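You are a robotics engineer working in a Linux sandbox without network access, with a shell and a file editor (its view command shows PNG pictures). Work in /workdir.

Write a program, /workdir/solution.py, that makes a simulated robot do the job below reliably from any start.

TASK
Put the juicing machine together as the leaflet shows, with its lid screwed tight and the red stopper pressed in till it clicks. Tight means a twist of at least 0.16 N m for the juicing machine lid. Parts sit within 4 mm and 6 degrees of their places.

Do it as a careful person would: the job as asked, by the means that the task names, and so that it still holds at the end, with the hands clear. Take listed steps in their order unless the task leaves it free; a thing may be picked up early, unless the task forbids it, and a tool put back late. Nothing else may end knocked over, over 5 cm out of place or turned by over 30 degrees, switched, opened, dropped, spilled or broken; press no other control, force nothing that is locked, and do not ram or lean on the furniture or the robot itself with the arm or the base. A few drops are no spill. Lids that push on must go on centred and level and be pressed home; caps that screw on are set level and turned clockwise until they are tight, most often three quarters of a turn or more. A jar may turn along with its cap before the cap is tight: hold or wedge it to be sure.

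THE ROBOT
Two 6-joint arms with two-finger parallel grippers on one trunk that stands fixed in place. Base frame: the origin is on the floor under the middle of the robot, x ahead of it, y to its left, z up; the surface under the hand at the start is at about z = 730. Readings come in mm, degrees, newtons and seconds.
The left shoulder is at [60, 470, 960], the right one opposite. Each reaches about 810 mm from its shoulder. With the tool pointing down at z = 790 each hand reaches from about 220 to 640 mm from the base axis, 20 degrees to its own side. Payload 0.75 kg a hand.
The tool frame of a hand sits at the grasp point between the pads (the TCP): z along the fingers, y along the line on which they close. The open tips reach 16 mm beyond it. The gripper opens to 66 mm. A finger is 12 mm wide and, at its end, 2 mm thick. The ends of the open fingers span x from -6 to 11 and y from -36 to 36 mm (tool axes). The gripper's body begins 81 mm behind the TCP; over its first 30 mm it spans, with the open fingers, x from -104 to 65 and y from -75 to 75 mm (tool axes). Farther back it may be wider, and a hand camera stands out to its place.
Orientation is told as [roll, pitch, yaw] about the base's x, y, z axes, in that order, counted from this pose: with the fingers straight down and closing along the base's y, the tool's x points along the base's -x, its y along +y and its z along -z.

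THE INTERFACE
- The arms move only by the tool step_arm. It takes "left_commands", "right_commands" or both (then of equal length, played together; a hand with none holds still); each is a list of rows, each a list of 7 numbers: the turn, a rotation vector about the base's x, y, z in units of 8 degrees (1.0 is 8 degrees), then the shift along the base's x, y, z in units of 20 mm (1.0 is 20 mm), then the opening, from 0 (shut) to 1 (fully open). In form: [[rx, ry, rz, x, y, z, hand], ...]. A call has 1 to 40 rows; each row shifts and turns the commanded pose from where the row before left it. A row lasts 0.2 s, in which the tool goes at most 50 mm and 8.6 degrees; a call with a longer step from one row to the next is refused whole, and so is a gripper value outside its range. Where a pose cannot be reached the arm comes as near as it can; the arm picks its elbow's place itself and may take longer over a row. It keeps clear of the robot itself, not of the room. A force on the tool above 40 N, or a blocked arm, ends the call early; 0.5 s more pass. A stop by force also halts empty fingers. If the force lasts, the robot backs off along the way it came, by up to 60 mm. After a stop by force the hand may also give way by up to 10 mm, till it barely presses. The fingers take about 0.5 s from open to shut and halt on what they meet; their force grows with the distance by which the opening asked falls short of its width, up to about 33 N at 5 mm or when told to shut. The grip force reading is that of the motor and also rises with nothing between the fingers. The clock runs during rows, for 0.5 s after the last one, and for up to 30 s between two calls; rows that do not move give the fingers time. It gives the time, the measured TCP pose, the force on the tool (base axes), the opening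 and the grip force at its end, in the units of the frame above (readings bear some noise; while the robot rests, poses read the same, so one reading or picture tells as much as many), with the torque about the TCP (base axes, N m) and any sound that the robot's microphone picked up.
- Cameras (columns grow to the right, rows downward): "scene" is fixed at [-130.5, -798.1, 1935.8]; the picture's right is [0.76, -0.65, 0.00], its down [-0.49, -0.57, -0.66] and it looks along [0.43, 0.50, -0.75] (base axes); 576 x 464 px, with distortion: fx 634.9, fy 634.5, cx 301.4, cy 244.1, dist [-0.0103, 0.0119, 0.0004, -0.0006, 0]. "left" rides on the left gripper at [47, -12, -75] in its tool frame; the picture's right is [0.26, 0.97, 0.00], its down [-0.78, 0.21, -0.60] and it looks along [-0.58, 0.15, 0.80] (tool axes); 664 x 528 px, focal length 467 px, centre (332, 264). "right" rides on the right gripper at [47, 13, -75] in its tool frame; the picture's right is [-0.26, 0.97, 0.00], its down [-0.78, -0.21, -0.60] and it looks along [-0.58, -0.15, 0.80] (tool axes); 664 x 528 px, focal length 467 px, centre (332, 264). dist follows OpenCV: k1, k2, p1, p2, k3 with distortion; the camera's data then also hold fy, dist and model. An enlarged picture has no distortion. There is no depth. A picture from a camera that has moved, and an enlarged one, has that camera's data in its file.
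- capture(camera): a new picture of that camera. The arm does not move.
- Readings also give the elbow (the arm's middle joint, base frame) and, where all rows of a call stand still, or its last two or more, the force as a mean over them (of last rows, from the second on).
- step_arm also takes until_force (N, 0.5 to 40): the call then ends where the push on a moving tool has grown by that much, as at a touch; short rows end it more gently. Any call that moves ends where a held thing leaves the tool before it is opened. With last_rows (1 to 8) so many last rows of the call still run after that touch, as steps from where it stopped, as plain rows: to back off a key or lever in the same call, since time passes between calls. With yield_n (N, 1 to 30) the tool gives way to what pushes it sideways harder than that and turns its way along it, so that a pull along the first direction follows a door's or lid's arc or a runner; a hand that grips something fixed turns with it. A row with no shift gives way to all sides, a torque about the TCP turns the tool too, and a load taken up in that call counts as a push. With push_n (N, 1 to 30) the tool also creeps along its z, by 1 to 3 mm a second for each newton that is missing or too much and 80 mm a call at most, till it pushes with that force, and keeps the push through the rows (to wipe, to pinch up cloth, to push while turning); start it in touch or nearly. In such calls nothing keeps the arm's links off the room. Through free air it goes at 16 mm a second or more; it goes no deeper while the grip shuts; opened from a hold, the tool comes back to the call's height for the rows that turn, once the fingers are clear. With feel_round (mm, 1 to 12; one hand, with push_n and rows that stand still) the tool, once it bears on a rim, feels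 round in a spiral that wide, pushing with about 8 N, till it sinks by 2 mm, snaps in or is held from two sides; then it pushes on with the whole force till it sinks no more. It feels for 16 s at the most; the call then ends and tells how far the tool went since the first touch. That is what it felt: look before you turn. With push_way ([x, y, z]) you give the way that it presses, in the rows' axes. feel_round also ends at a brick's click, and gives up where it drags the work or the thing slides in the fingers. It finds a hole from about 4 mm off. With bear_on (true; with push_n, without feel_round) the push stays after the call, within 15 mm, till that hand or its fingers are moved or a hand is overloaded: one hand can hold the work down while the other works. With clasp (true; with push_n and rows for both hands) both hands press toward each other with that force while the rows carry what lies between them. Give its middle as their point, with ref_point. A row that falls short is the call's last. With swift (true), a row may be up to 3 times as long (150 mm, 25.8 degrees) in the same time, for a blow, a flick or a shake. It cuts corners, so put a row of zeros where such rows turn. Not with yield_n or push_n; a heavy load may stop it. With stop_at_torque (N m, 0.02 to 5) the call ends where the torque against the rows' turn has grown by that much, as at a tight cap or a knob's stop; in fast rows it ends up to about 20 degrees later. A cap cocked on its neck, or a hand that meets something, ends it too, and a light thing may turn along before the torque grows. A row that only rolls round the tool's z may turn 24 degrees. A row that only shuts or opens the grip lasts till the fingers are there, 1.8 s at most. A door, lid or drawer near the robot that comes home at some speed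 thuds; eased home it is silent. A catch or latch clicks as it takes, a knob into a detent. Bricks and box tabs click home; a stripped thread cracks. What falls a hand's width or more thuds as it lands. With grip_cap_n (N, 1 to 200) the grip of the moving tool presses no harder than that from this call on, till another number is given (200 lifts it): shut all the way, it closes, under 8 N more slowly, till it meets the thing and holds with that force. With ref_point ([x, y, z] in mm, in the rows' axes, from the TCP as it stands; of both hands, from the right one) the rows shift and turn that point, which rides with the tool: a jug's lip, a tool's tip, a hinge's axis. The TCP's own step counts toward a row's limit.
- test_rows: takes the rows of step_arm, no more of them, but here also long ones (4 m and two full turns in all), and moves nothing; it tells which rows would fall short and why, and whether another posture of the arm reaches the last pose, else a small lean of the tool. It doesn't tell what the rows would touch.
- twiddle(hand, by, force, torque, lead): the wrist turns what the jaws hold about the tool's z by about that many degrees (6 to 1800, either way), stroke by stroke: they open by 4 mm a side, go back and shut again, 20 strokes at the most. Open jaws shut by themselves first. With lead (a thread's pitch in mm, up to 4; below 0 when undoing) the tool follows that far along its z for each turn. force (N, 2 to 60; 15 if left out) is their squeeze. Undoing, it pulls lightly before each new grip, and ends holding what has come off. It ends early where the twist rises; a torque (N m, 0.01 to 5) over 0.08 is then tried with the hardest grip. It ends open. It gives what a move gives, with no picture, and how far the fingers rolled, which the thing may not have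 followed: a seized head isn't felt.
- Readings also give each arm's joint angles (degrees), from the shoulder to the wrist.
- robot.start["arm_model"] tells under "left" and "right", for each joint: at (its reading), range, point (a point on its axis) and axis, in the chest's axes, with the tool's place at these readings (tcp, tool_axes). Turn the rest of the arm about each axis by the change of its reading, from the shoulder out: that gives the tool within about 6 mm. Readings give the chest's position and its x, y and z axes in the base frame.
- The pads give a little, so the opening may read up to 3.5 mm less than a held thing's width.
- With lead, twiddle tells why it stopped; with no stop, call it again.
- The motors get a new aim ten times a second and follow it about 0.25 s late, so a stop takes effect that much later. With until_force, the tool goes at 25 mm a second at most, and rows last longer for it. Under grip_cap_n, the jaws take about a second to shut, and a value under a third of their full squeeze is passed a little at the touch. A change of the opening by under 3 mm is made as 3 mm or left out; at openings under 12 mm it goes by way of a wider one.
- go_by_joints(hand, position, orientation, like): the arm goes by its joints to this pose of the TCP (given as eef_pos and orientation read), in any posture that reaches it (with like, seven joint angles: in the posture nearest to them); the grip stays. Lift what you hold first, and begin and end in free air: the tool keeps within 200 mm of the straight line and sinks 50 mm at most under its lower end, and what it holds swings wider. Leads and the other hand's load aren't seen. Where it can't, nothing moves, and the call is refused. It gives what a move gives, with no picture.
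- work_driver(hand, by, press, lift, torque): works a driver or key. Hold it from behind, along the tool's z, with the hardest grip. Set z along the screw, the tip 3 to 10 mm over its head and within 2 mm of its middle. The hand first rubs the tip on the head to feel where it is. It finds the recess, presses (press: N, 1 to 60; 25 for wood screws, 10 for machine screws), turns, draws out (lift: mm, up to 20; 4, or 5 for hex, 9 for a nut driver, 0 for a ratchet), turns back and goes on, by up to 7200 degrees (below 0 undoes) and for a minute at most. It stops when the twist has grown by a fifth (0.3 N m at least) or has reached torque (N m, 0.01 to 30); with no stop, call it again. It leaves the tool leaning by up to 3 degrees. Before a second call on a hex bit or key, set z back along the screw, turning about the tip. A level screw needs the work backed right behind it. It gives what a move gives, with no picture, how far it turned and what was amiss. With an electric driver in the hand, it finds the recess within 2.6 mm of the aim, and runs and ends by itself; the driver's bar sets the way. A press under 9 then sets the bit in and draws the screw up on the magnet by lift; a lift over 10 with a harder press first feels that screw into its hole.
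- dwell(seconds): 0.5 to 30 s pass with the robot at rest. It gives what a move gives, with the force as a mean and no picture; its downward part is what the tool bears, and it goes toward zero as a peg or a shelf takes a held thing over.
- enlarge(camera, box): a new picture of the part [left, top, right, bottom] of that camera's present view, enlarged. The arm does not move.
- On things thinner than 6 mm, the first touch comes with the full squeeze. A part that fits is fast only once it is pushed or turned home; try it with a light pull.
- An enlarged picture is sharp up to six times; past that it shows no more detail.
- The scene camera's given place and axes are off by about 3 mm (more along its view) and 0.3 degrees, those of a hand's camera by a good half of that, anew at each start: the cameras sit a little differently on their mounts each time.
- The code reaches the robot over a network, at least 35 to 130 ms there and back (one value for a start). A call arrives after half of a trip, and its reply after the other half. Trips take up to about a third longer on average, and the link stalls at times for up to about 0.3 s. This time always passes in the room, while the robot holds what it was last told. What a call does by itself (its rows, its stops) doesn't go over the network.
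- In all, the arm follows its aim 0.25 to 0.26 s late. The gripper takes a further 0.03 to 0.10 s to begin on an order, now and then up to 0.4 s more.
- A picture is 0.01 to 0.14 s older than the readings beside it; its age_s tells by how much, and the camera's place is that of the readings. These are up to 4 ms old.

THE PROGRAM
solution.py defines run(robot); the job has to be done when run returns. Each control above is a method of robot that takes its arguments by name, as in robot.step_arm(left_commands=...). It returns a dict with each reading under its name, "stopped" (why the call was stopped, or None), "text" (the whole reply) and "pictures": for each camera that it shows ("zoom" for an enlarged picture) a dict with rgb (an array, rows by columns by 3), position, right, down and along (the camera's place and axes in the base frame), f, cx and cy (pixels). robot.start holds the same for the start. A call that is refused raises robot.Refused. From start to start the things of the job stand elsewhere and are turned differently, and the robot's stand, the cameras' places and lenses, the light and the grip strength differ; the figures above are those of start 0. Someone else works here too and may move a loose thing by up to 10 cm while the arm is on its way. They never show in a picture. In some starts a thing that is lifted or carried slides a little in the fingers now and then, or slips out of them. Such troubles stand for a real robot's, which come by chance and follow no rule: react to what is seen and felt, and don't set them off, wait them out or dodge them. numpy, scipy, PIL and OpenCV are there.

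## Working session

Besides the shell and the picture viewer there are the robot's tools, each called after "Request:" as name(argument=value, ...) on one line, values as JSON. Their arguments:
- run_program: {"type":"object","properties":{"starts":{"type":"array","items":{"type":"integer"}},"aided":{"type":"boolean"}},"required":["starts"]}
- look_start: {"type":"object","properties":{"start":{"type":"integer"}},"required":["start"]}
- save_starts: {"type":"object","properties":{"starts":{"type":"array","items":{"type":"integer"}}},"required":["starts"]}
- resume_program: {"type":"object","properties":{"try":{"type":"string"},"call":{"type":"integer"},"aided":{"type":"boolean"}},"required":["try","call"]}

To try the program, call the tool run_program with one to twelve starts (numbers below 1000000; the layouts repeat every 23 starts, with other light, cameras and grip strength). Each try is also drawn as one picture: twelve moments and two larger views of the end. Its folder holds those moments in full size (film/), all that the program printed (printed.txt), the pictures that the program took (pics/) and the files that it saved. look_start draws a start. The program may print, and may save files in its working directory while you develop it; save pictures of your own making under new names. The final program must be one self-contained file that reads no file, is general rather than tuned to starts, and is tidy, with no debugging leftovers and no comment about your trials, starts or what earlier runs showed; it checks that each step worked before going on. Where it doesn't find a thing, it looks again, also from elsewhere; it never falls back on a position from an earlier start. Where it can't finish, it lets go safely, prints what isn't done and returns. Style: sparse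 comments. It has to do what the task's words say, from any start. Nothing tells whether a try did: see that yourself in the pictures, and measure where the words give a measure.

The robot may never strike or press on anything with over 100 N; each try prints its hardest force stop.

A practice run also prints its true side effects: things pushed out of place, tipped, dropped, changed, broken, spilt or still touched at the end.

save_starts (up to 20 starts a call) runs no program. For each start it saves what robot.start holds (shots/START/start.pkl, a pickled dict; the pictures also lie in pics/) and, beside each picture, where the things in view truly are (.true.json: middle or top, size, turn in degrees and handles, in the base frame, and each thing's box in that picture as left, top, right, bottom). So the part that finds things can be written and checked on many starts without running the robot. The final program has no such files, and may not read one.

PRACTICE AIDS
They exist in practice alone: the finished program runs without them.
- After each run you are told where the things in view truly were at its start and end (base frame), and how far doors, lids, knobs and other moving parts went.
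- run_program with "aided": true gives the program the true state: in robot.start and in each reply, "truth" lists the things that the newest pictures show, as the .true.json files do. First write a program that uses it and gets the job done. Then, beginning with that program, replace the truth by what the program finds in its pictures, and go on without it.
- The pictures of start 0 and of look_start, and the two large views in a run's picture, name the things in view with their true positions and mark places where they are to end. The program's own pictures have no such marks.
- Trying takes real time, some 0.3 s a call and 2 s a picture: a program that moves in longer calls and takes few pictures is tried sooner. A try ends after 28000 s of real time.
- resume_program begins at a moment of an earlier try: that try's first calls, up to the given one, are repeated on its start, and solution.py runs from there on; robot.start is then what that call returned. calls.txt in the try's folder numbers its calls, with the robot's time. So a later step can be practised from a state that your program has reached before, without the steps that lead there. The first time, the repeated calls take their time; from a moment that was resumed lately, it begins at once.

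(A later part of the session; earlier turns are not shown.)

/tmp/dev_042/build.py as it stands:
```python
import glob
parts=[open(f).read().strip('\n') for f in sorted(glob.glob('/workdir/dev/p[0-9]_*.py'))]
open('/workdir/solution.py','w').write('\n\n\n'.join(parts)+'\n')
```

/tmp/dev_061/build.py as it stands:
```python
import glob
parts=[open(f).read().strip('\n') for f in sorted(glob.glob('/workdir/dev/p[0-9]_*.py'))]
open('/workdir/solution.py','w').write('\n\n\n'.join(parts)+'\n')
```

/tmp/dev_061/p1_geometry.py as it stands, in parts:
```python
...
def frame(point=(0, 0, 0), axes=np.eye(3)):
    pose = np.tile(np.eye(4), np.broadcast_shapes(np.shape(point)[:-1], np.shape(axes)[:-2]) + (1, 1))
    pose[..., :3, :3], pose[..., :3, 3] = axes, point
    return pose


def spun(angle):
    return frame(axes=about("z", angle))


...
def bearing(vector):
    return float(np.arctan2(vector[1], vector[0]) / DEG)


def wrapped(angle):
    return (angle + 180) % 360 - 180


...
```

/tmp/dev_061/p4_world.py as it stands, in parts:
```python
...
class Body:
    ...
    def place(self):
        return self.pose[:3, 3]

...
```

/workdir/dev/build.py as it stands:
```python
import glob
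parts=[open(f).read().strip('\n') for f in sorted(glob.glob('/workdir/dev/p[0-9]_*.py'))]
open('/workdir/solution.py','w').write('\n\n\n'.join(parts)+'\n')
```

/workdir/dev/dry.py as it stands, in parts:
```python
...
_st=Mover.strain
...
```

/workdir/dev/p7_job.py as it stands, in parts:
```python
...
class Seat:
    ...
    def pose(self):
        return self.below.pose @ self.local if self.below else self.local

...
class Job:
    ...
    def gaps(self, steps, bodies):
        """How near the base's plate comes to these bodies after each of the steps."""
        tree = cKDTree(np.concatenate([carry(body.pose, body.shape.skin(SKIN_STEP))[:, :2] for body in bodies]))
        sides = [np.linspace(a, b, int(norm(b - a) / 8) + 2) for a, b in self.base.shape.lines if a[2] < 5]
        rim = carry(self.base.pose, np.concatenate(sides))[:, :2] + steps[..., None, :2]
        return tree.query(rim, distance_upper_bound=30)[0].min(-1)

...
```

```bash
cd /workdir; cat /tmp/q2.py; cat dev/dryall.sh; cat dev/dry.py | head -120; cat dev/harness.py
```

```text
import sys; sys.argv=sys.argv[:1]
exec(open('/workdir/dev/dry.py').read())
for n in range(23):
    OUT=[]; T=truth(n); R=Fake(pickle.load(open('/workdir/shots/%d/start.pkl'%n,'rb'))); JOB=Job(R); w=JOB.world
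    for name,b in w.things.items():
        k={'left tray':'trayL','right tray':'trayR'}.get(name,name)
        b.local=true_pose(T[k]) if k in T else frame((500,330*(1 if k=='trayL' else -1),TABLE))
    print(n,JOB.base.place[:2].round(),'%.0f'%bearing(JOB.base.pose[:3,0]),*['%s %s %.1f'%(a.name[0],JOB.best_pull(a)[0][:2].round(),JOB.best_pull(a)[1]) for a in w.arms.values()],'seal',w.things['seal'].place[:2].round())
#!/bin/bash
cd /workdir; export OMP_NUM_THREADS=1 OPENBLAS_NUM_THREADS=1
echo ${@:-$(seq 0 22)} | tr ' ' '\n' | xargs -P2 -I{} sh -c 'python3 dev/dry.py {} 2>&1 | tail -3' | cut -c1-300 | sort -n
"""kinematic dry run with true poses: python3 dev/dry.py starts..."""
import sys; sys.path.insert(0,'/workdir/dev')
import devlib,json,traceback
from devlib import *
VERB='-v' in sys.argv
class Fake:
    class Refused(Exception): pass
    def __init__(s,start):
        s.start=start; s.pose={h:read_pose(start,h) for h in('left','right')}; s.gap={'left':66,'right':66}; s.t=0; s.free=False; s.width=0; s.turned=0; s.read=dict(s.pose)
    def step_arm(s,**k):
        h='left' if 'left_commands' in k else 'right'; rows=np.array(k[h+'_commands']); r={'stopped':None,'text':''}
        assert len(rows)<=40
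        for row in rows:
            if norm(row[3:6])*20>50 or norm(row[:3])*8>8.6: raise s.Refused('long row %s'%row)
            s.pose[h]=twisted(s.pose[h],np.r_[row[3:6]*20,row[:3]*8*DEG])
            arm=JOB.arms[h]; q=arm.joints(s.pose[h]); band=np.array([0.1,0.3+0.001*norm(arm.chain(q)[4][:2,3]-arm.shoulder[:2]),0.25,0.18,0.2,0.1])*(not s.free)
            s.read[h]=arm.chain(np.clip(arm.joints(s.read[h]),q-band,q+band))[5]
        s.t+=0.2*len(rows)+.6; s.gap[h]=max(rows[-1,6]*66,s.width if rows[-1,6]==0 else 0)
        for a in s.pose:
            r[a+'_eef_pos']=s.read[a][:3,3]; r[a+'_orientation']=Rotation.from_matrix(s.read[a][:3,:3]@DOWN_POSE).as_euler('xyz',degrees=True)
            r[a+'_finger_gap']=s.gap[a]; r[a+'_force']=[0,0,0]; r[a+'_ft_torque']=[0,0,0]
        return r
def truth(n):
    T={}
    for f in glob.glob('/workdir/shots/%d/pics/*.true.json'%n):
        d=json.load(open(f))
        for t in (d['things'] if isinstance(d,dict) else d):
            if t['name'] in NAMES: T[NAMES[t['name']]]=t
    for k,n,off in (('trayL','hopper',(103,-90,0)),('trayR','cage',(100,75,0))):
        if k not in T and n in T:
            c=np.array(T[n]['centre'])-about('z',T[n]['yaw']+90)@off
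            T[k]=dict(name=[a for a in NAMES if NAMES[a]==k][0],centre=c,yaw=T[n]['yaw'],foot_top_z=[730,739])
    return T
import devlib
World.look=lambda w,name,*a:(w.seen.update(w.known()),[setattr(b,'vague',False) for b in w.known()],{b:1.0 for b in w.known()})[2]
World.clicked=lambda w:JOB.todo[0]=='stopper'
def survey(e):
    w=e.world
    for arm in w.arms.values(): e.mover.travel(arm, viewpoint(arm, np.array([520, 0, 745]), -45 * arm.side, 42, 520))
    for n,b in w.things.items():
        k={'left tray':'trayL','right tray':'trayR'}.get(n,n)
        if k not in T: OUT.append('no '+n) if 'tray' not in n else 0; p=frame((500,330*(1 if k in('trayL',)+SIDES['left'] else -1)+(0 if 'tray' in n else 300),TABLE))
        else: p=true_pose(T[k])
        if n=='stopper' and k in T: p=frame(p[:3,3],about('z',T[k]['yaw']+180))@resting(b)
        b.local=p
    for arm in w.arms.values():
        for x, y, heading, dip in ((520, 230, -45, 65), (520, 330, 0, 72), (300, 300, -25, 82)):
            e.mover.travel(arm, viewpoint(arm, np.array([x, y * arm.side, 745]), heading * arm.side, dip, 410))
Eyes.survey=survey
Eyes.inspect=lambda e,body:e.view(min(e.world.arms.values(),key=lambda a:norm(a.shoulder-body.place)),carry(body.pose,body.shape.middle),max(body.shape.size,50),(62,50,74),body)
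_st=Mover.strain
def strain(m,arm,pose,force,rows=4):
    R.free=True; r=_st(m,arm,pose if force[2]>=0 else arm.pose,np.zeros(3),rows); R.free=False; return r
Mover.strain=strain
_pick=Hands.pick
def pick(h,arm,body,hold): R.width=GRIPS[body.name].width; _pick(h,arm,body,hold)
Hands.pick=pick
def sink(h,arm,seat,planned,floor,aside=0,swivel=0): h.mover.straight(arm,h.goal(arm,seat,planned,max(floor,0))); return planned
Hands.sink=sink
def locate(j,body,drop):
    j.world.put(body,shifted(j.seats[body.name].pose,-UP*5*(body.name=='lid' and R.turned>0)),np.zeros(6),j.base)
Job.locate=locate
_roll=Mover.roll
def roll(m,arm,step,count,*a,**k):
    if a: count=max(min(count,int((270-R.turned)/step)),1); R.turned+=step*count
    r=_roll(m,arm,step,count,*a,**k)
    if R.turned>=265 and a: r['stopped']='torque'; r[arm.name+'_ft_torque']=[0,0,1]
    return r
Mover.roll=roll
_ch=Hands.choose
def choose(h,arm,body,seat=None):
    r=_ch(h,arm,body,seat)
    if (r[2]>(8 if body.name=="seal" else 16) and seat) or VERB: OUT.append('%s %s%s %.0f'%(arm.name[0],body.name,'' if seat else '(aside)',r[2])+(' @%d,%d'%tuple(body.place[:2]) if r[2]>16 else ''))
    return r
Hands.choose=choose
_mv=Job.move
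_pb=Job.pull_base
def pull_base(j,arm):
    R.width=7; p=j.base.place.copy(); _ap=j.hands.approach
    def ap(arm,body,hold,*a): OUT.append('pull %s a%.0f s%.0f dir %.0f'%(arm.name[0],bearing(hold[:3,3]),tilt_of(hold@frame(axes=DOWN_POSE)),bearing(j.best_pull(arm)[0]))); _ap(arm,body,hold,*a)
    j.hands.approach=ap; _pb(j,arm); del j.hands.approach
Job.pull_base=pull_base
def move(j,body): p=body.place; _mv(j,body); OUT.append('move %s %d,%d>%d,%d'%(body.name,*p[:2],*body.place[:2]))
Job.move=move
def say(*a):
    e=sys.exc_info()[1]; tb=traceback.extract_tb(e.__traceback__) if e else []
    m='[%s: %s @%s]'%(JOB.todo[0] if JOB.todo else '',' '.join(map(str,a)),'<'.join(t.name for t in tb[::-1][1:4]))
    if m not in OUT: OUT.append(m)
devlib.print=say
devlib.ATTEMPTS=2
for n in [int(a) for a in sys.argv[1:] if a!='-v']:
    OUT=[]; T=truth(n); R=Fake(pickle.load(open('/workdir/shots/%d/start.pkl'%n,'rb'))); JOB=Job(R); t0=time.process_time()
    try: JOB.assemble()
    except Failure as e: OUT.append('FAILED')
    print(n,'base',JOB.base.place[:2].round(),'t %.0f cpu %.0f mem %d'%(R.t,time.process_time()-t0,__import__('resource').getrusage(0).ru_maxrss/1000),'; '.join(OUT),flush=True)
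"""dev only: wraps the robot, logs calls, truth and pictures"""
import sys; sys.path.insert(0,'/workdir/dev')
import devlib,traceback,json
from devlib import *
class Spy:
    def __init__(s,robot):
        s.robot=robot; s.start=robot.start; s.Refused=robot.Refused; s.calls=[]; s.truth={}; s.t=0; s.take(robot.start); s.last={}; s.n0=0
    def take(s,r):
        s.fresh={NAMES[t['name']]:t for t in r.get('truth',[]) if t['name'] in NAMES}; s.truth.update(s.fresh); s.t=r.get('time',s.t)
    def __getattr__(s,k):
        def f(**a):
            r=getattr(s.robot,k)(**a); s.take(r)
            if 'left_eef_pos' in r: s.last={q:v for q,v in r.items() if q not in('pictures','truth')}
            s.calls.append((k,a,{q:v for q,v in r.items() if q not in('pictures','truth','arm_model')}))
            s.pics=r.get('pictures')
            extra=[l for l in r['text'].split('\n') if not l.startswith(('left_','right_','left joints','right joints','chest','time','stops so far','stopped in'))] if k not in('capture','enlarge') else []
            if r.get('stopped') or extra: P('   !!',k,r.get('stopped'),extra)
            return r
        return f
LOG=None; SPY=None
def P(*a): print('%4.0f #%d'%(SPY.t,SPY.n0+len(SPY.calls)),*a,file=LOG,flush=True)
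def wrap(cls,name,before=None,after=None):
    if not hasattr(cls,name): return
    f=getattr(cls,name)
    def g(s,*a,**k):
        if before: before(s,*a,**k)
        r=f(s,*a,**k)
        if after: after(s,r,*a,**k)
        return r
    setattr(cls,name,g)
def true_off(n):
    T=SPY.truth
    if n not in T or 'base' not in T: return ''
    t=T[n]; B=true_pose(T['base']); c=carry(inverse(B),t['centre'])
    return 'true%s in base %s z %s tilt %s yaw %.0f'%('' if n in SPY.fresh else '(old)',c[:2].round(1),np.array(t['foot_top_z'])-730,t['tilt'],wrapped(t['yaw']-T['base']['yaw']))
def instrument():
    def look_after(w,found,name,*a,**k):
        P('    look',name,' '.join('%s%s%.0f'%(b.name[:5].replace(' ',''),'?' if b.vague else ':',100*v) for b,v in found.items()) or 'NONE')
        if SAVE:
            pic=w.picture; e,_=w.edges(pic,w.known()); cv2.imwrite('o%04d.jpg'%(SPY.n0+len(SPY.calls)),draw(pic,e) if len(e.points) else pic.rgb[...,::-1])
    wrap(World,'look',after=look_after)
    def reach_after(m,r,arm,pose,within=1,point=None,*a,**k):
        t=twist_between(arm.pose,pose); P('   reach',arm.name,t[:3].round(1),(t[3:]/DEG).round(1))
    wrap(Mover,'reach',after=reach_after)
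    def nudge_after(m,r,arm,pose,point,*a,**k):
        if k.get('touching'): t=twist_between(arm.pose,pose); P('   nudge',arm.name,'z %.1f'%(arm.place[2]-730),t[:3].round(1),(t[3:]/DEG).round(1),arm.force)
    wrap(Mover,'nudge',after=nudge_after)
    wrap(Mover,'jaws',after=lambda m,r,arm,gap,**k:P('   jaws',gap,'->',arm.gap,r[arm.name+'_grasp_force']))
    def exam_after(e,r,body,*a,**k):
        j=JOB; p=inverse(j.base.pose)@body.pose; arm=body.parent if isinstance(body.parent,Arm) else None
        s='%.2f in base %s'%(r,carry(p,body.shape.middle)[:2].round(1))+' z %.1f'%p[2,3]
        if body.name in j.seats and j.seats[body.name].offset(body)[0]<60: s+=' off %.1f z %.1f tilt %.1f'%j.seats[body.name].offset(body)
        P('  held' if arm else '  free',body.name,s,*(('F',arm.force) if arm else ()),'|',true_off(body.name))
    wrap(Eyes,'examine',after=exam_after)
    def refind_after(e,r,body,view): P('  refind',body.name,r,body.place.round(1),'tilt %.0f'%tilt_of(body.pose),'| true',SPY.truth.get(body.name,{}).get('centre'),SPY.truth.get(body.name,{}).get('tilt'))
    wrap(Eyes,'refind',after=refind_after)
    wrap(Hands,'choose',after=lambda j,r,arm,body,*a,**k:P(' choose',body.name,'cost %.1f'%r[2],'z at pick',(body.pose@r[0])[:3,2],*(('put',r[1][:3,2],r[1][:3,3].round()) if r[1] is not None else ())))
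    def strain_after(m,r,arm,pose,force,*a,**k):
        if force[2]<0: P('   strain',force[2],'z %.1f'%(arm.place[2]-730),twist_between(arm.pose,pose)[:2].round(1),arm.force)
    wrap(Mover,'strain',after=strain_after)
    wrap(Mover,'roll',after=lambda m,r,arm,*a,**k:P('   roll',a,'j6 %.0f'%arm.joints(arm.read)[5],'z %.1f'%(arm.place[2]-730),r[arm.name+'_ft_torque'][2],arm.force))
    if 1: wrap(Job,"best_pull",after=lambda j,r,*a:P('  pull',r[0].round(),'%.1f'%r[1],'base',j.base.place.round(1),'%.1f'%bearing(j.base.pose[:,0]),'true',true_pose(SPY.truth['base'])[:2,3].round() if 'base' in SPY.truth else '',SPY.truth.get('base',{}).get('yaw',-90)+90,[a.force for a in j.arms.values()]))
    for cls,ns in ((Job,('pull_base','make_room','move','install','dropped','locate','stand_back','review')),(Eyes,('survey','inspect','watch','scan')),(Hands,('approach','pick','lower','release','press','screw','set_aside'))):
        for n in ns: wrap(cls,n,before=lambda j,*a,n=n,**k:P(('' if n in('survey','pull_base','install') else ' ')+n.upper(),*[getattr(x,'name',x) for x in a if isinstance(x,(str,Body,Arm,Exception))]))
    def inst_after(j,r,body):
        T(body.name); checkpoint(j,body.name)
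    wrap(Job,'install',after=inst_after); wrap(Job,'pull_base',after=lambda j,r,*a:checkpoint(j,'pull'))
    def say(*a):
        e=sys.exc_info()[1]; tb=traceback.extract_tb(e.__traceback__) if e else []
        P('SAY',*a,' < '.join('%s:%d'%(t.name,t.lineno) for t in tb[::-1] if 'harness' not in t.filename))
    devlib.print=say
def full(robot,resume=None):
    job=begin(robot,resume)
    def go():
        if resume is not None: Eyes.survey=lambda s:None
        try: job.assemble()
        except Failure as e: P('EXC gave up',e,job.todo); print('gave up',job.todo); job.withdraw()
    guarded(go,job)
def checkpoint(job,tag):
    w=job.world; keep=w.robot,job.mover.robot,w.lenses,getattr(w,'picture',None); w.robot=job.mover.robot=w.picture=None
    pickle.dump((SPY.n0+len(SPY.calls),job),open('ck_%s.pkl'%tag,'wb')); w.robot,job.mover.robot,w.lenses,w.picture=keep
    P('CHECKPOINT',tag)
SAVE=True
def begin(robot,resume=None):
    global LOG,SPY,JOB
    LOG=open('log.txt','w'); SPY=Spy(robot); instrument()
    if 'pictures' in robot.start and robot.start['time']==0: JOB=Job(SPY); return JOB
    SPY.n0,old=pickle.load(open(resume,'rb')); JOB=rebuild(old,SPY)
    return JOB
def rebuild(old,robot):
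    w=old.world; w.robot=robot
    for n,b in w.things.items(): b.shape=SHAPES['tray' if 'tray' in n else n]
    keep=devlib.World; devlib.World=lambda r:w
    job=Job(robot); devlib.World=keep
    if not hasattr(w,'seen'):
        w.seen=set()
        for a in w.arms.values(): a.sag=SAG
        for b in w.things.values(): b.fallen=False
    for k in ('todo','owner','main'):
        if hasattr(old,k): setattr(job,k,getattr(old,k))
    return job
def finish():
    pickle.dump(SPY.calls,open('calls.pkl','wb')); import resource; P('cpu %.0f mem %d'%(time.process_time(),resource.getrusage(0).ru_maxrss/1000))
def T(*names): P('  TRUTH',*['%s: %s;'%(n,true_off(n)) for n in names])
def guarded(f,job=None):
    try: f()
    except Exception as e:
        tb=traceback.extract_tb(e.__traceback__); P('EXC',type(e).__name__,e,' < '.join('%s:%d'%(t.name,t.lineno) for t in tb[::-1] if 'harness' not in t.filename)); print(type(e).__name__,e)
    if job: checkpoint(job,'end')
    finish()
```

```bash
cd /workdir; export OMP_NUM_THREADS=1; python3 /tmp/q2.py 2>&1 | head -30; diff /tmp/dev_058/p7_job.py dev/p7_job.py | head -260
```

```text
0 [521.  -1.] 6 l [-163.   26.] 8.3 r [-158.  -25.] 7.1 seal [ 484. -332.]
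1 [612.  56.] 6 l [-240.  -13.] 1.3 r [-269.  -57.] 38.2 seal [ 267. -129.]
2 [590.  97.] -2 l [-220.  -47.] 2.4 r [-242. -108.] 25.4 seal [ 297. -203.]
3 [566. -61.] 2 l [-219.   71.] 22.4 r [-195.   10.] 1.5 seal [ 252. -454.]
4 [537.  50.] 5 l [-165.   -9.] 1.4 r [-165.  -95.] 4.7 seal [260. -98.]
5 [540.  58.] 0 l [-170.   -9.] 1.4 r [-198.  -53.] 44.4 seal [ 544. -287.]
6 [558. -63.] 2 l [-205.   79.] 20.7 r [-189.   20.] 1.3 seal [ 228. -327.]
7 [544.  46.] 2 l [-175.    0.] 1.2 r [-201.  -43.] 42.3 seal [ 448. -180.]
8 [523. -54.] 3 l [-186.   40.] 59.3 r [-150.    8.] 1.1 seal [ 379. -268.]
9 [497. -38.] 2 l [-147.   48.] 20.9 r [-125.   -7.] 1.0 seal [ 271. -305.]
10 [511. -45.] 7 l [-171.   36.] 49.8 r [-140.    0.] 0.9 seal [ 286. -245.]
11 [546.  33.] 0 l [-175.    9.] 1.2 r [-174.  -77.] 66.6 seal [ 420. -155.]
12 [560.  52.] 2 l [-190.  -10.] 1.2 r [-209.  -68.] 22.3 seal [ 271. -120.]
13 [546. -56.] 3 l [-203.   54.] 35.8 r [-175.    9.] 1.1 seal [ 253. -307.]
14 [559.   1.] -4 l [-205.   11.] 17.5 r [-198.  -31.] 9.4 seal [ 266. -210.]
15 [572. -46.] 6 l [-232.   37.] 47.1 r [-200.    0.] 1.0 seal [ 542. -370.]
16 [535.  93.] -4 l [-168.  -27.] 5.4 r [-167. -135.] 72.4 seal [ 324. -214.]
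17 [531. -62.] -3 l [-159.  103.] 68.8 r [-159.   17.] 1.1 seal [ 370. -255.]
18 [571.  57.] 1 l [-200.  -10.] 1.1 r [-200. -102.] 5.3 seal [ 290. -153.]
19 [488.  10.] 0 l [-129.   14.] 11.5 r [-121.  -47.] 3.2 seal [ 264. -311.]
20 [487.  -8.] 1 l [-133.   21.] 17.4 r [-114.  -37.] 1.5 seal [ 264. -459.]
21 [530.  -2.] -3 l [-174.   18.] 13.8 r [-161.  -34.] 5.1 seal [ 484. -305.]
22 [594. -44.] 3 l [-259.   27.] 58.6 r [-225.    0.] 1.2 seal [ 426. -293.]
46c46
<          "seal": Grip(0, 16, 38, 52, (0, 8, 16, 26), force=4, spare=(45, 60, 75, 90, 105, 120, 135, 165)),
---
>          "seal": Grip(0, 16, 38, 49, (0, 8, 16, 26), force=4, spare=(45, 60, 75, 90, 105, 120, 135, 165)),
211c211
<     def inspect(self, arm, body):
---
>     def inspect(self, body):
212a213
>         arm = min(self.world.arms.values(), key=lambda arm: (arm.load is not None, norm(arm.shoulder - body.place)))
389,390c390,391
<     def free_spots(self, arm, body, wanted=None):
<         """Points on the table away from everything, best first: near the wanted one, or else handy for this arm."""
---
>     def free_spots(self, arm, body):
>         """Points on the table that are away from everything and handy for this arm, best first."""
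397c398
<                        for point in (wanted or (380, 340 * arm.side), arm.shoulder[:2]))
---
>                        for point in ((380, 340 * arm.side), arm.shoulder[:2]))
416c417
<     def set_aside(self, arm, wanted=None):
---
>     def set_aside(self, arm):
419c420
<         pose = self.landing(arm, self.free_spots(arm, body, wanted))
---
>         pose = self.landing(arm, self.free_spots(arm, body))
529a531,534
>     @property
>     def heading(self):
>         return bearing(self.base.pose[:3, 0])
> 
546c551
<         cost = (np.maximum(excess, 0) ** 2).sum(0) + (steps[..., 1] / 60) ** 2 + lengths[:-1] / 500
---
>         cost = (np.maximum(excess, 0) ** 2).sum(0) + (steps[..., 1] / 50) ** 2 + lengths[:-1] / 500
550,560c555,562
<         """Has the base stand where one arm can point straight down at it; that arm is to have the seal, too."""
<         pulls = {arm: self.best_pull(arm) for arm in self.arms.values()}
<         due = {arm: norm(step) > 25 for arm, (step, _) in pulls.items()}
<         main = self.owner["seal"] = min(pulls, key=lambda arm: pulls[arm][1] + 1.5 * arm.side + 5 * due[arm])
<         seal, other = self.things["seal"], self.world.other(main)
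<         if seal.place[1] * main.side < -60:
<             self.eyes.inspect(other, seal)
<             self.move(seal, other, (270, 0))
<         if due[main]:
<             self.make_room(pulls[main][0])
<             self.pull_base(main)
---
>         """Has the base stand square where one of the arms can point straight down at it."""
>         for _ in range(4):
>             pulls = {arm: self.best_pull(arm) for arm in self.arms.values()}
>             arm = min(pulls, key=lambda arm: pulls[arm][1] + 5 * (norm(pulls[arm][0]) > 25))
>             if norm(pulls[arm][0]) <= 25 and abs(self.heading) < 15:
>                 break
>             self.make_room(pulls[arm][0])
>             self.pull_base(arm)
564,577c566,574
<         for name in self.todo:
<             body, arm = self.things[name], self.owner[name]
<             if self.gaps(np.linspace(0, 1.1, 30)[:, None] * step, [body]).min() < 16 or body.place[1] * arm.side < 0:
<                 self.eyes.inspect(arm, body)
<                 self.move(body, arm)
< 
<     def move(self, body, first, wanted=None):
<         """Moves a loose part to a better place on the table, and stands it up if it has toppled.
< 
<         Where the first arm cannot take it, the part goes over to the other one.
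<         """
<         for arm, upright in product((first, self.world.other(first)), (True, False) if toppled(body) else (False,)):
<             seat = Seat(None, frame(self.hands.free_spots(arm, body, wanted)[0])) if upright else None
<             hold, _, cost = self.hands.choose(arm, body, seat)
---
>         for body in (self.things[name] for name in self.todo):
>             if not body.parent and self.gaps(np.linspace(0, 1.1, 30)[:, None] * step, [body]).min() < 16:
>                 self.eyes.inspect(body)
>                 self.move(body)
> 
>     def way_to_move(self, arm, body):
>         """How awkward it is for this arm to move the part, and the hold; best is one that stands it up."""
>         if toppled(body):
>             hold, _, cost = self.hands.choose(arm, body, Seat(None, frame(self.hands.free_spots(arm, body)[0])))
579,580c576,585
<                 break
<         else:
---
>                 return cost, hold
>         hold, _, cost = self.hands.choose(arm, body)
>         return cost + 100 * toppled(body), hold
> 
>     def move(self, body):
>         """Moves a loose part to a better place on the table. One that is too far for its arm goes to the other."""
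>         ways = {arm: self.way_to_move(arm, body) for arm in self.arms.values()}
>         arm = min(ways, key=lambda arm: ways[arm][0] + AWKWARD * (arm is not self.owner[body.name]))
>         cost, hold = ways[arm]
>         if not np.isfinite(cost):
582,583c587
<         if arm is not first:
<             self.owner[body.name] = arm
---
>         self.owner[body.name] = arm
586c590
<         self.hands.set_aside(arm, wanted)
---
>         self.hands.set_aside(arm)
588,590c592,594
<     def pull_base(self, arm):
<         """Draws the base nearer by its collar, since the hands cannot point down where it stands."""
<         world, mover, base, grip, other = self.world, self.mover, self.base, GRIPS["base"], self.world.other(arm)
---
>     def take_collar(self, arm):
>         """Grips the base where a pull leaves it square, with the other hand watching. Returns the hold."""
>         base, grip, other = self.base, GRIPS["base"], self.world.other(arm)
592c596
<         space = Space(world, arm, [base, other], grip.gap)
---
>         space = Space(self.world, arm, [base, other], grip.gap)
596c600,601
<         cost += (norm(step) * wrapped(COLLAR - bearing(step))[:, None] / 1500) ** 2
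---
>         swing = norm(step) * wrapped(bearing(step) - self.heading - COLLAR) / 200
>         cost += ((self.heading + swing[:, None]) / 7.5) ** 2
600d604
<         hold = holds[best]
604,606c608,616
<         self.hands.approach(arm, base, hold, grip.gap, UP, 26)
<         mover.jaws(arm, 0)
<         height, drag, stalls = arm.place[2], 10.0, 0
---
>         self.hands.approach(arm, base, holds[best], grip.gap, UP, 26)
>         self.mover.jaws(arm, 0)
>         return holds[best]
> 
>     def pull_base(self, arm):
>         """Draws the base nearer by its collar, till it is there, swings round or slips out of the fingers."""
>         world, mover, base, other = self.world, self.mover, self.base, self.world.other(arm)
>         hold = self.take_collar(arm)
>         height, askew, drag, stalls = arm.place[2], max(abs(self.heading) + 4, 12), 10.0, 0
609c619
<             if norm(step) < 6:
---
>             if norm(step) < 6 and abs(self.heading) < 12 or abs(self.heading) > askew or arm.gap < 2:
614,616c624,626
<             steer = np.clip(-bearing(base.pose[:3, 0]), -4, 4)
<             before = arm.place
<             aim = frame(np.r_[(before + step)[:2], height], about("z", steer) @ (base.pose @ hold)[:3, :3])
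---
>             steer, before = about("z", np.clip(-self.heading, -4, 4)), arm.place
>             point = base.place + step + steer @ (before - base.place)
>             aim = frame(np.r_[point[:2], height], steer @ (base.pose @ hold)[:3, :3])
626c636
<         mover.jaws(arm, grip.gap)
---
>         mover.jaws(arm, GRIPS["base"].gap)
629c639,647
<         self.eyes.examine(base, [other])
---
>         world.seen.discard(base)
>         self.eyes.confirm(base, [other])
> 
>     def seat_for(self, arm, body):
>         """A far hand has to slant, which leaves it no room deep in the bowl; it lets the seal slide down the shaft."""
>         seat = self.seats[body.name]
>         if body.name == "seal" and norm((self.base.place - arm.shoulder)[:2]) > 550:
>             return Seat(seat.below, seat.local, seat.top, seat.gates[:1], engaged=37, floor=32)
>         return seat
633c651
<         hands, seat = self.hands, self.seats[body.name]
---
>         hands = self.hands
635a654
>             seat = self.seat_for(arm, body)
637c656
<                 self.eyes.inspect(arm, body)
---
>                 self.eyes.inspect(body)
643c662
<             self.move(body, arm)
---
>             self.move(body)
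716c735,736
<             self.locate(body, 0 if name in PRESSES else seat.offset(body)[1])
---
>             height = seat.offset(body)[1]
>             self.locate(body, max(height - seat.gates[-1], 0) if name in PRESSES else height)
746,747c766
<             free = [arm for arm in self.arms.values() if not arm.load]
<             self.eyes.inspect(min(free, key=lambda arm: norm(arm.shoulder - self.base.place)), self.base)
---
>             self.eyes.inspect(self.base)
```

```bash
cd /workdir; cat dev/p5_motion.py
```

```text
# ---------------------------------------------------------------- moving

CAMERA = Shape([Hull(box((30, 65), (-25, 25), (-100, -65)))])
LEAFLET = Shape([Hull(box((205, 210), (-260, 220), (0, 260)))])
SKIN_STEP = 5.0
EASY_RANGE = JOINT_RANGE + [(10, -10), (10, -10), (17, -10), (10, -10), (10, -10), (10, -10)]
OUT_OF_REACH = "out of reach"
STIFFNESS = np.array([1170, 2400, 3700, 1100, 3000, 170])  # N mm for each degree that a joint lags


class Failure(Exception):
    """A step did not work out."""


def length_of(start, end):
    twist = twist_between(start, end)
    return max(norm(twist[:3]), norm(twist[3:]) / DEG * 5)


def beyond(across, above):
    """The distance from a block, given how far a point lies past its side and past its top."""
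    return np.hypot(np.maximum(across, 0), np.maximum(above, 0)) + np.minimum(np.maximum(across, above), 0)


class Space:
    """The room as one arm has to mind it, with its jaws at some gap and with some load."""

    def __init__(self, world, arm, ignore=(), gap=None, busy=()):
        self.arm, other = arm, world.other(arm)
        fine = [(body.shape, body.pose) for body in world.known()
                if body not in ignore and body.parent is not arm and "tray" not in body.name]
        coarse = [] if other in ignore else other.solids() + [solid for pose in busy for solid in other.solids(pose)]
        tray = world.things["left tray"]
        if tray.local is not None:
            coarse.append((LEAFLET, tray.pose))
        self.tree = cKDTree(np.concatenate([carry(pose, shape.skin(SKIN_STEP)) for shape, pose in fine]
                                           + [carry(pose, shape.skin(14.0)) for shape, pose in coarse]),
                            balanced_tree=False, compact_nodes=False)
        gap = arm.gap if gap is None else gap
        self.hand = np.concatenate([shape.skin(7.0) + (0, side * gap / 2, 0) for side, shape in FINGERS.items()]
                                   + [PALM.skin(11.0), CAMERA.skin(11.0)])
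        if arm.load and arm.load not in ignore:
            self.hand = np.r_[self.hand, carry(arm.load.local, arm.load.shape.skin(8.0))]

    def clearance(self, joints, enough=30.0):
        frames = self.arm.chain(np.atleast_2d(joints))
        points = np.concatenate([carry_all(frames[5], self.hand), carry_all(frames[3], LINK.skin(25.0))], 1)
        distance = self.tree.query(points, distance_upper_bound=enough)[0]
        x, y, z = np.moveaxis(points, 2, 0)
        stand, pedestal = beyond(x - 177, z - 837), beyond(np.hypot(x - 60, np.abs(y) - 470) - 120, z - 880)
        return np.minimum(np.min([distance, z - TABLE + 3, stand, pedestal], axis=(0, 2)), enough)

    def cost(self, *stations, margin=16.0):
        """How awkward each way of working is, given the tool poses that it takes; infinite if it cannot be done."""
        slack = np.min([self.arm.slack(poses) for poses in stations], axis=0)
        cost = np.where(slack > 2, (np.maximum(14 - slack, 0) / 5) ** 2, np.inf)
        fit = np.isfinite(cost)
        if fit.any():
            clear = np.min([self.clearance(self.arm.joints(poses[fit]), margin) for poses in stations], axis=0)
            squeeze = ((margin - clear) / 5) ** 2 + np.maximum(margin - 11 - clear, 0) ** 2
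            cost[fit] += np.where(clear > margin - 14, squeeze, np.inf)
        return cost

    def swept(self, start, end):
        count = int((np.abs(end - start) * (10, 10, 8, 3, 4, 2.2)).max() / 18) + 2
        return np.linspace(start, end, count)

    def way_out(self, joints, margin):
        """Joint angles that lead straight out of a tight spot, as far as that helps."""
        arm, pose = self.arm, self.arm.chain(joints)[5]
        best = self.clearance(joints, margin)[0], joints[None]
        inward = unit((arm.shoulder - pose[:3, 3]) * (1, 1, 0))
        for way in (UP, -pose[:3, 2], unit(UP + 0.4 * inward), inward):
            if best[0] >= margin:
                break
            poses = shifted(pose, np.arange(0, 170, 12)[:, None] * way)
            path = arm.joints(poses)
            clear = self.clearance(path, margin)
            usable = np.cumprod((clear > clear[0] - 2) & (arm.slack(poses) > min(arm.slack(pose) - 1, 7)))
            last = (clear * usable).argmax()
            if clear[last] > best[0] + 1:
                best = clear[last], path[:last + 1]
        return best[1]

    def route(self, start, end, rng, margin):
        """Joint angles from start to end along which everything keeps clear; None if there are none."""
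        arm = self.arm
        leaving, entering = self.way_out(start, margin), self.way_out(end, margin)
        start, end = leaving[-1], entering[-1]
        ends = self.clearance([start, end], margin)
        between = arm.chain(start + rng.choice([0, 0, 0.25, 0.5, 0.75, 1, 1], (90, 1)) * (end - start))[5]
        back = between[:, :3, 3] - arm.shoulder
        back = -back / np.linalg.norm(back, axis=1)[:, None] * (1, 1, 0) * rng.random((90, 1)) ** 2 * 220
        rise = UP * rng.random((90, 1)) ** 1.5 * 260
        detours = arm.joints(shifted(between, back + rise + rng.normal(0, 20, (90, 3))))
        detours = np.clip(detours - arm.offsets, *EASY_RANGE.T) + arm.offsets
        nodes = np.r_[[start, end], detours[self.clearance(detours, margin) >= margin]]
        cost = np.linalg.norm((nodes[:, None] - nodes) * (3, 3, 2, 1, 1, 0.7), axis=2) + 8
        passed = {}
        for _ in range(250):
            before = dijkstra(cost, indices=1, return_predecessors=True)[1]
            if before[0] < 0:
                break
            path = [0]
            while path[-1] != 1:
                path.append(before[path[-1]])
            for i, j in zip(path, path[1:]):
                if (i, j) not in passed:
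                    sweep = self.swept(nodes[i], nodes[j])
                    steps = np.arange(len(sweep))
                    needed = np.minimum(ends[0] - 1.5 + 2 * steps if i == 0 else margin,
                                        ends[1] - 1.5 + 2 * steps[::-1] if j == 1 else margin)
                    passed[i, j] = (self.clearance(sweep, margin) >= np.minimum(needed, margin)).all()
                if not passed[i, j]:
                    cost[i, j] = cost[j, i] = 0
                    break
            else:
                legs = [self.swept(nodes[i], nodes[j])[1:] for i, j in zip(path, path[1:])]
                return np.concatenate([leaving[1:], *legs, entering[-2::-1]])
        return None


class Mover:
    """Moves the hands to true poses."""

    def __init__(self, world):
        self.world, self.robot = world, world.robot

    def play(self, arm, rows, **options):
        self.world.seen.clear()
        for first in range(0, len(rows), 40):
            reply = self.robot.step_arm(**{arm.name + "_commands": rows[first:first + 40]}, **options)
            self.world.note(reply)
            if OUT_OF_REACH in reply["text"]:
                reply = dict(reply, stopped=OUT_OF_REACH)
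            if reply["stopped"]:
                break
        return reply

    def command(self, arm, aims, rest=1, **options):
        """Sends the joints' aims, one a row, and notes how far the joints end up behind the last one."""
        poses = arm.chain(np.r_[[arm.joints(arm.read) + arm.lag], aims] + arm.sag)[5]
        steps = [twist_between(*pair) for pair in zip(poses, poses[1:])] + [np.zeros(6)] * rest
        reply = self.play(arm, [[*(step[3:] / DEG / 8).tolist(), *(step[:3] / 20).tolist(), arm.opening]
                                for step in steps], **options)
        arm.lag = np.zeros(6) if reply["stopped"] else aims[-1] - arm.joints(arm.read)
        return reply

    def drive(self, arm, path, touching=False, **options):
        """Goes through these joint readings, aiming each joint ahead by what its friction holds back."""
        start, lag, aims = arm.joints(arm.read), arm.lag, []
        steps = np.diff(np.r_[[start], path], axis=0)
        for joints, step in zip(path, steps):
            wrist = arm.chain(joints)[4][:2, 3] - arm.shoulder[:2]
            band = np.array([0.1, 0.33 + 0.001 * norm(wrist), 0.3, 0.18, 0.2, 0.1])
            lag = np.clip(lag + 6 * step, -band, band)
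            aims.append(joints + lag)
        reply = self.command(arm, aims, **options)
        held_up = touching and arm.read[2, 3] > arm.chain(path[-1])[5][2, 3] + 0.5
        if not held_up and not reply["stopped"]:
            # A joint that went one way all along lags by its whole friction band; the rest is sag.
            moved = arm.joints(arm.read) - start
            one_way = (np.abs(moved) > 0.15) & (np.abs(steps).sum(0) < np.abs(steps.sum(0)) + 0.2)
            lag = np.where(one_way, np.sign(moved) * band, np.clip(arm.lag, -band, band))
            arm.sag, arm.lag = arm.sag + arm.lag - lag, lag
        return reply

    def strain(self, arm, pose, force, rows=4):
        """Aims beyond the pose by as much as it takes to exert this force there."""
        now = arm.joints(arm.read)
        lag = arm.joints(arm.reading_for(pose)) - now + force @ arm.jacobian()[:3] / DEG / STIFFNESS
        lag[0] = np.clip(lag[0], -6.5, 6.5)
        rows = max(rows, int(np.abs(lag - arm.lag).max() / 1.5) + 1)
        return self.command(arm, now + np.linspace(arm.lag, lag, rows + 1)[1:])

    def follow(self, arm, poses, speed, **options):
        """Leads the hand through the poses, gently at both ends; speed is in mm a second."""
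        path = [arm.read] + [arm.reading_for(pose) for pose in poses]
        marks = np.cumsum([0] + [length_of(a, b) + 1e-6 for a, b in zip(path, path[1:])])
        count = int(marks[-1] / (0.2 * speed)) + 1
        if count > 2:
            count += 2
        pace = np.minimum(np.minimum(np.arange(count), np.arange(count)[::-1]) + 1, 3)
        joints = []
        for place in np.interp(np.cumsum(pace) / pace.sum() * marks[-1], marks, np.arange(len(path))):
            i = min(int(place), len(path) - 2)
            joints.append(arm.joints(twisted(path[i], twist_between(path[i], path[i + 1]) * (place - i))))
        return self.drive(arm, joints, **options)

    def straight(self, arm, pose, speed=80.0, **options):
        count = int(length_of(arm.pose, pose) / 25) + 1
        twist = twist_between(arm.pose, pose)
        return self.follow(arm, [twisted(arm.pose, twist * (i + 1) / count) for i in range(count)], speed, **options)

    def nudge(self, arm, pose, point, **options):
        """A short move that gets one point right, and spares the large joints small steps as they stick."""
        weigh = lever(point - arm.place) / spread(0.2, 0.7)[:, None]
        rates, miss = weigh @ arm.jacobian(), weigh @ twist_between(arm.pose, pose)
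        moving = np.abs(np.linalg.solve(rates, miss)) >= (0.15, 0.7, 0, 0, 0, 0)
        change = np.linalg.lstsq(rates * moving, miss, rcond=1e-6)[0]
        change /= max(np.abs(change).max() / 8, 1)
        steps = np.linspace(0, change, int(np.abs(change).max() / 2.5) + 2)[1:]
        return self.drive(arm, arm.joints(arm.read) + steps, **options)

    def reach(self, arm, pose, within=1.0, point=None, speed=80.0):
        """Goes straight to the pose, and corrects what the soft joints leave over."""
        if arm.slack(pose) < -3:
            raise Failure(f"the {arm.name} hand cannot reach so far")
        local = np.zeros(3) if point is None else carry(inverse(arm.pose), point)
        if length_of(arm.pose, pose) > 15:
            self.check(arm, self.straight(arm, pose, speed))
        for limit in within + np.array([0, 0, 0, 0, 0.8, 1.6, 2.4]):
            miss = norm((carry(pose, local) - carry(arm.pose, local)) * (1, 1, 0.5))
            if miss < limit and norm(twist_between(arm.pose, pose)[3:]) / DEG < 1 + limit / 2:
                return
            if norm(arm.force) > 22:
                self.relax(arm)
                raise Failure(f"the {arm.name} hand meets something")
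            self.check(arm, self.nudge(arm, pose, carry(arm.pose, local)))
        if norm(arm.place - pose[:3, 3]) > 7:
            raise Failure(f"the {arm.name} hand falls short")

    def travel(self, arm, pose):
        """Goes to the pose round whatever is in the way, the slower the narrower the way is."""
        space = Space(self.world, arm)
        for margin in (18, 18, 13, 13, 9):
            joints = space.route(arm.joints(arm.pose), arm.joints(pose), self.world.rng, margin)
            if joints is not None:
                arm.sag = (arm.sag + SAG) / 2
                reply = self.follow(arm, list(arm.chain(joints)[5]), margin * (7 if arm.load else 9))
                if reply["stopped"] != OUT_OF_REACH:
                    return self.check(arm, reply)
        raise Failure(f"no free way for the {arm.name} hand")

    def check(self, arm, reply):
        if reply["stopped"]:
            raise Failure(f"the {arm.name} arm was {reply['stopped']}")

    def relax(self, arm):
        """Takes back whatever push the arm exerts, so that it does not spring when let free."""
        self.strain(arm, arm.pose, np.zeros(3), 2)

    def roll(self, arm, step, count, lead=0.0, **options):
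        """Turns the upright hand clockwise by some steps of its last joint; it sinks by the lead for each degree."""
        rate = np.linalg.solve(arm.jacobian(), [0, 0, -lead, 0, 0, 0]) + (0, 0, 0, 0, 0, 1)
        aims = arm.joints(arm.read) + arm.lag + np.arange(1, count + 1)[:, None] * step * rate
        return self.command(arm, aims, **options)

    def jaws(self, arm, gap, **options):
        arm.opening = float(np.clip(gap / FULL_GAP, 0, 1))
        return self.play(arm, [[0] * 6 + [arm.opening]] * 2, **options)


def viewpoint(arm, target, heading, dip, distance):
    """The tool pose from which the hand's camera sees the target between the open fingers."""
    axes = about("z", heading) @ about("y", dip - 60) @ DOWN_POSE
    sight = axes @ unit((-0.5, 0.13 * arm.side, 0.866))
    return frame(target - distance * sight - axes @ (47, -12 * arm.side, -75), axes)
```

```bash
cd /workdir; export OMP_NUM_THREADS=1; cat > /tmp/q3.py <<'EOF'
import sys
src=open('/workdir/dev/dry.py').read().replace("for n in [int(a)","_bp=Job.best_pull\ndef bp(j,arm):\n    r=_bp(j,arm); print('   ',arm.name,j.base.place[:2].round(),r[0][:2].round(),'%.1f'%r[1],'gap %.0f'%j.gaps(np.zeros((1,3)),j.trays)[0]); return r\nJob.best_pull=bp\nfor n in [int(a)")
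exec(src)
EOF
timeout 400 python3 /tmp/q3.py 14 2>&1 | uniq | head -60
```

```text
    left [559.   1.] [-205.   11.] 17.5 gap 24
    right [559.   1.] [-198.  -31.] 9.4 gap 24
    right [539.  -6.] [-179.  -19.] 7.8 gap inf
    right [519. -13.] [-154.  -16.] 9.8 gap 25
    right [499. -19.] [-135.   -7.] 8.5 gap 19
    right [479. -23.] [-120.    0.] 9.1 gap 15
    right [459. -27.] [-95.   0.] 12.9 gap 11
    right [440. -30.] [-75.   0.] 22.4 gap 8
    right [420. -34.] [-55.   3.] 35.2 gap 5
    right [401. -36.] [0. 0.] 39.9 gap 3
    left [401. -36.] [-38.  59.] 33.7 gap 3
    right [401. -36.] [0. 0.] 39.9 gap 3
    left [401. -36.] [-38.  59.] 33.7 gap 3
    left [385. -20.] [-31.  39.] 12.8 gap 19
    left [368.  -6.] [-15.  26.] 12.3 gap inf
    left [353.  10.] [-3. 10.] 12.8 gap 25
    left [347.  16.] [5. 2.] 13.0 gap 23
    right [347.  16.] [ 12. -43.] 7.3 gap 23
    right [358.  -5.] [ -1. -25.] 6.9 gap inf
    right [362. -26.] [-3. -4.] 5.4 gap 20
    left [362. -26.] [-9. 44.] 14.0 gap 20
    right [362. -26.] [-3. -4.] 5.4 gap 20
    left [362. -26.] [-9. 44.] 14.0 gap 20
    right [362. -26.] [-3. -4.] 5.4 gap 20
    left [362. -26.] [-9. 44.] 14.0 gap 20
    right [362. -26.] [-3. -4.] 5.4 gap 20
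    left [362. -26.] [-9. 44.] 14.0 gap 20
    right [362. -26.] [-3. -4.] 5.4 gap 20
14 base [362. -26.] t 615 cpu 32 mem 227 pull r a-165 s35 dir -171; pull l a120 s0 dir 123; pull r a-90 s0 dir -75
```

```bash
cd /workdir; python3 - <<'EOF'
import re
p='dev/dry.py'; s=open(p).read()
s=s.replace("""    R.free=True; r=_st(m,arm,pose if force[2]>=0 else arm.pose,np.zeros(3),rows); R.free=False; return r""","""    y0=bearing(arm.pose[:3,1]); R.free=True; r=_st(m,arm,pose if force[2]>=0 else arm.pose,np.zeros(3),rows); R.free=False
    if force[2]>0: JOB.base.local=frame(arm.place)@spun(0.5*wrapped(bearing(arm.pose[:3,1])-y0))@frame(-arm.place)@JOB.base.local
    return r""")
open(p,'w').write(s)
EOF
export OMP_NUM_THREADS=1; timeout 400 python3 /tmp/q3.py 14 2>&1 | uniq | head -30; cat dev/sol_full.py; cat dev/S.sh; cat dev/V.py
```

```text
    left [559.   1.] [-205.   11.] 17.5 gap 24
    right [559.   1.] [-198.  -31.] 9.4 gap 24
    right [538.  -3.] [-179.  -19.] 9.6 gap inf
    right [518.  -7.] [-159.  -17.] 8.9 gap 28
    right [497. -11.] [-134.  -14.] 9.7 gap 25
    right [477. -15.] [-120.   -6.] 10.0 gap 21
    right [457. -18.] [-95.  -5.] 9.3 gap 18
    right [437. -20.] [-75.  -4.] 9.6 gap 16
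    right [417. -23.] [-55.   0.] 10.4 gap 14
    right [397. -24.] [-35.  -2.] 10.8 gap 12
    right [377. -26.] [-15.  -3.] 7.1 gap 12
    right [364. -30.] [0. 0.] 4.5 gap 14
    left [364. -30.] [-8. 49.] 12.5 gap 14
    right [364. -30.] [0. 0.] 4.5 gap 14
    left [364. -30.] [-8. 49.] 12.5 gap 14
    right [364. -30.] [0. 0.] 4.5 gap 14
    left [364. -30.] [-8. 49.] 12.5 gap 14
    right [364. -30.] [0. 0.] 4.5 gap 14
    left [364. -30.] [-8. 49.] 12.5 gap 14
    right [364. -30.] [0. 0.] 4.5 gap 14
14 base [364. -30.] t 572 cpu 28 mem 227 pull r a-165 s35 dir -171
import sys; sys.path.insert(0,'/workdir/dev')
from harness import *
def run(robot):
    full(robot)
#!/bin/bash
# S.sh run : steps' times and setbacks for each start
for d in /workdir/runs/$1_start*; do echo "== $(basename $d) $(tail -1 $d/log.txt | cut -d' ' -f3-)"

grep -E "SAY|EXC|!!" $d/log.txt | grep -v -E "heard: snap|torque grew|SAY.*arm was stopped" | sed 's/  */ /g;s/setback: //;s/; the commanded.*//;s/ < persist.*//;s/step_arm //' | cut -c1-${3:-150} | head -${2:-4}; done
"""V.py runs... : verdict from the logs of aided runs"""
import sys,glob,re
Z=dict(cup=11,beaker=11,sieve=80,bowl=140,seal=140,cage=145,strainer=145,auger=160,lid=214,hopper=279,pusher=247,stopper=152)
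for run in sys.argv[1:]:
  for d in sorted(glob.glob('/workdir/runs/%s_start*'%run)):
    t=open(d+'/log.txt').read(); bad=[]
    for n,z in Z.items():
        m=re.findall(r'TRUTH %s: true(\S*) in base \[(.*?)\] z \[ *(\S+) .*?tilt (\d+)'%n,t)
        if not m: bad.append(n+'?'); continue
        old,xy,zz,tilt=m[-1]
        if abs(float(zz)-z)>1.1 or int(tilt)>2 or old: bad.append('%s%s z%s t%s'%(n,old,zz,tilt))
    tz=[float(x) for x in re.findall(r'roll \(2, 1.*?z \S+ (\S+) ',t)]
    F=max([float(x) for x in re.findall(r'strain .* (\S+?) *\]\n',t)] or [0])
    print(d.split('/')[-1],'snap' if 'heard: snap' in t else 'NO SNAP','torque',tz[-1:],'maxF',F,bad or 'ok')
```

```bash
cd /workdir; python3 dev/build.py; cp solution.py /tmp/solution_062.py; cp dev/sol_full.py solution.py; df -h /workdir | tail -1
```

```text
/dev/vda        252G   14G   68G  18% /
```

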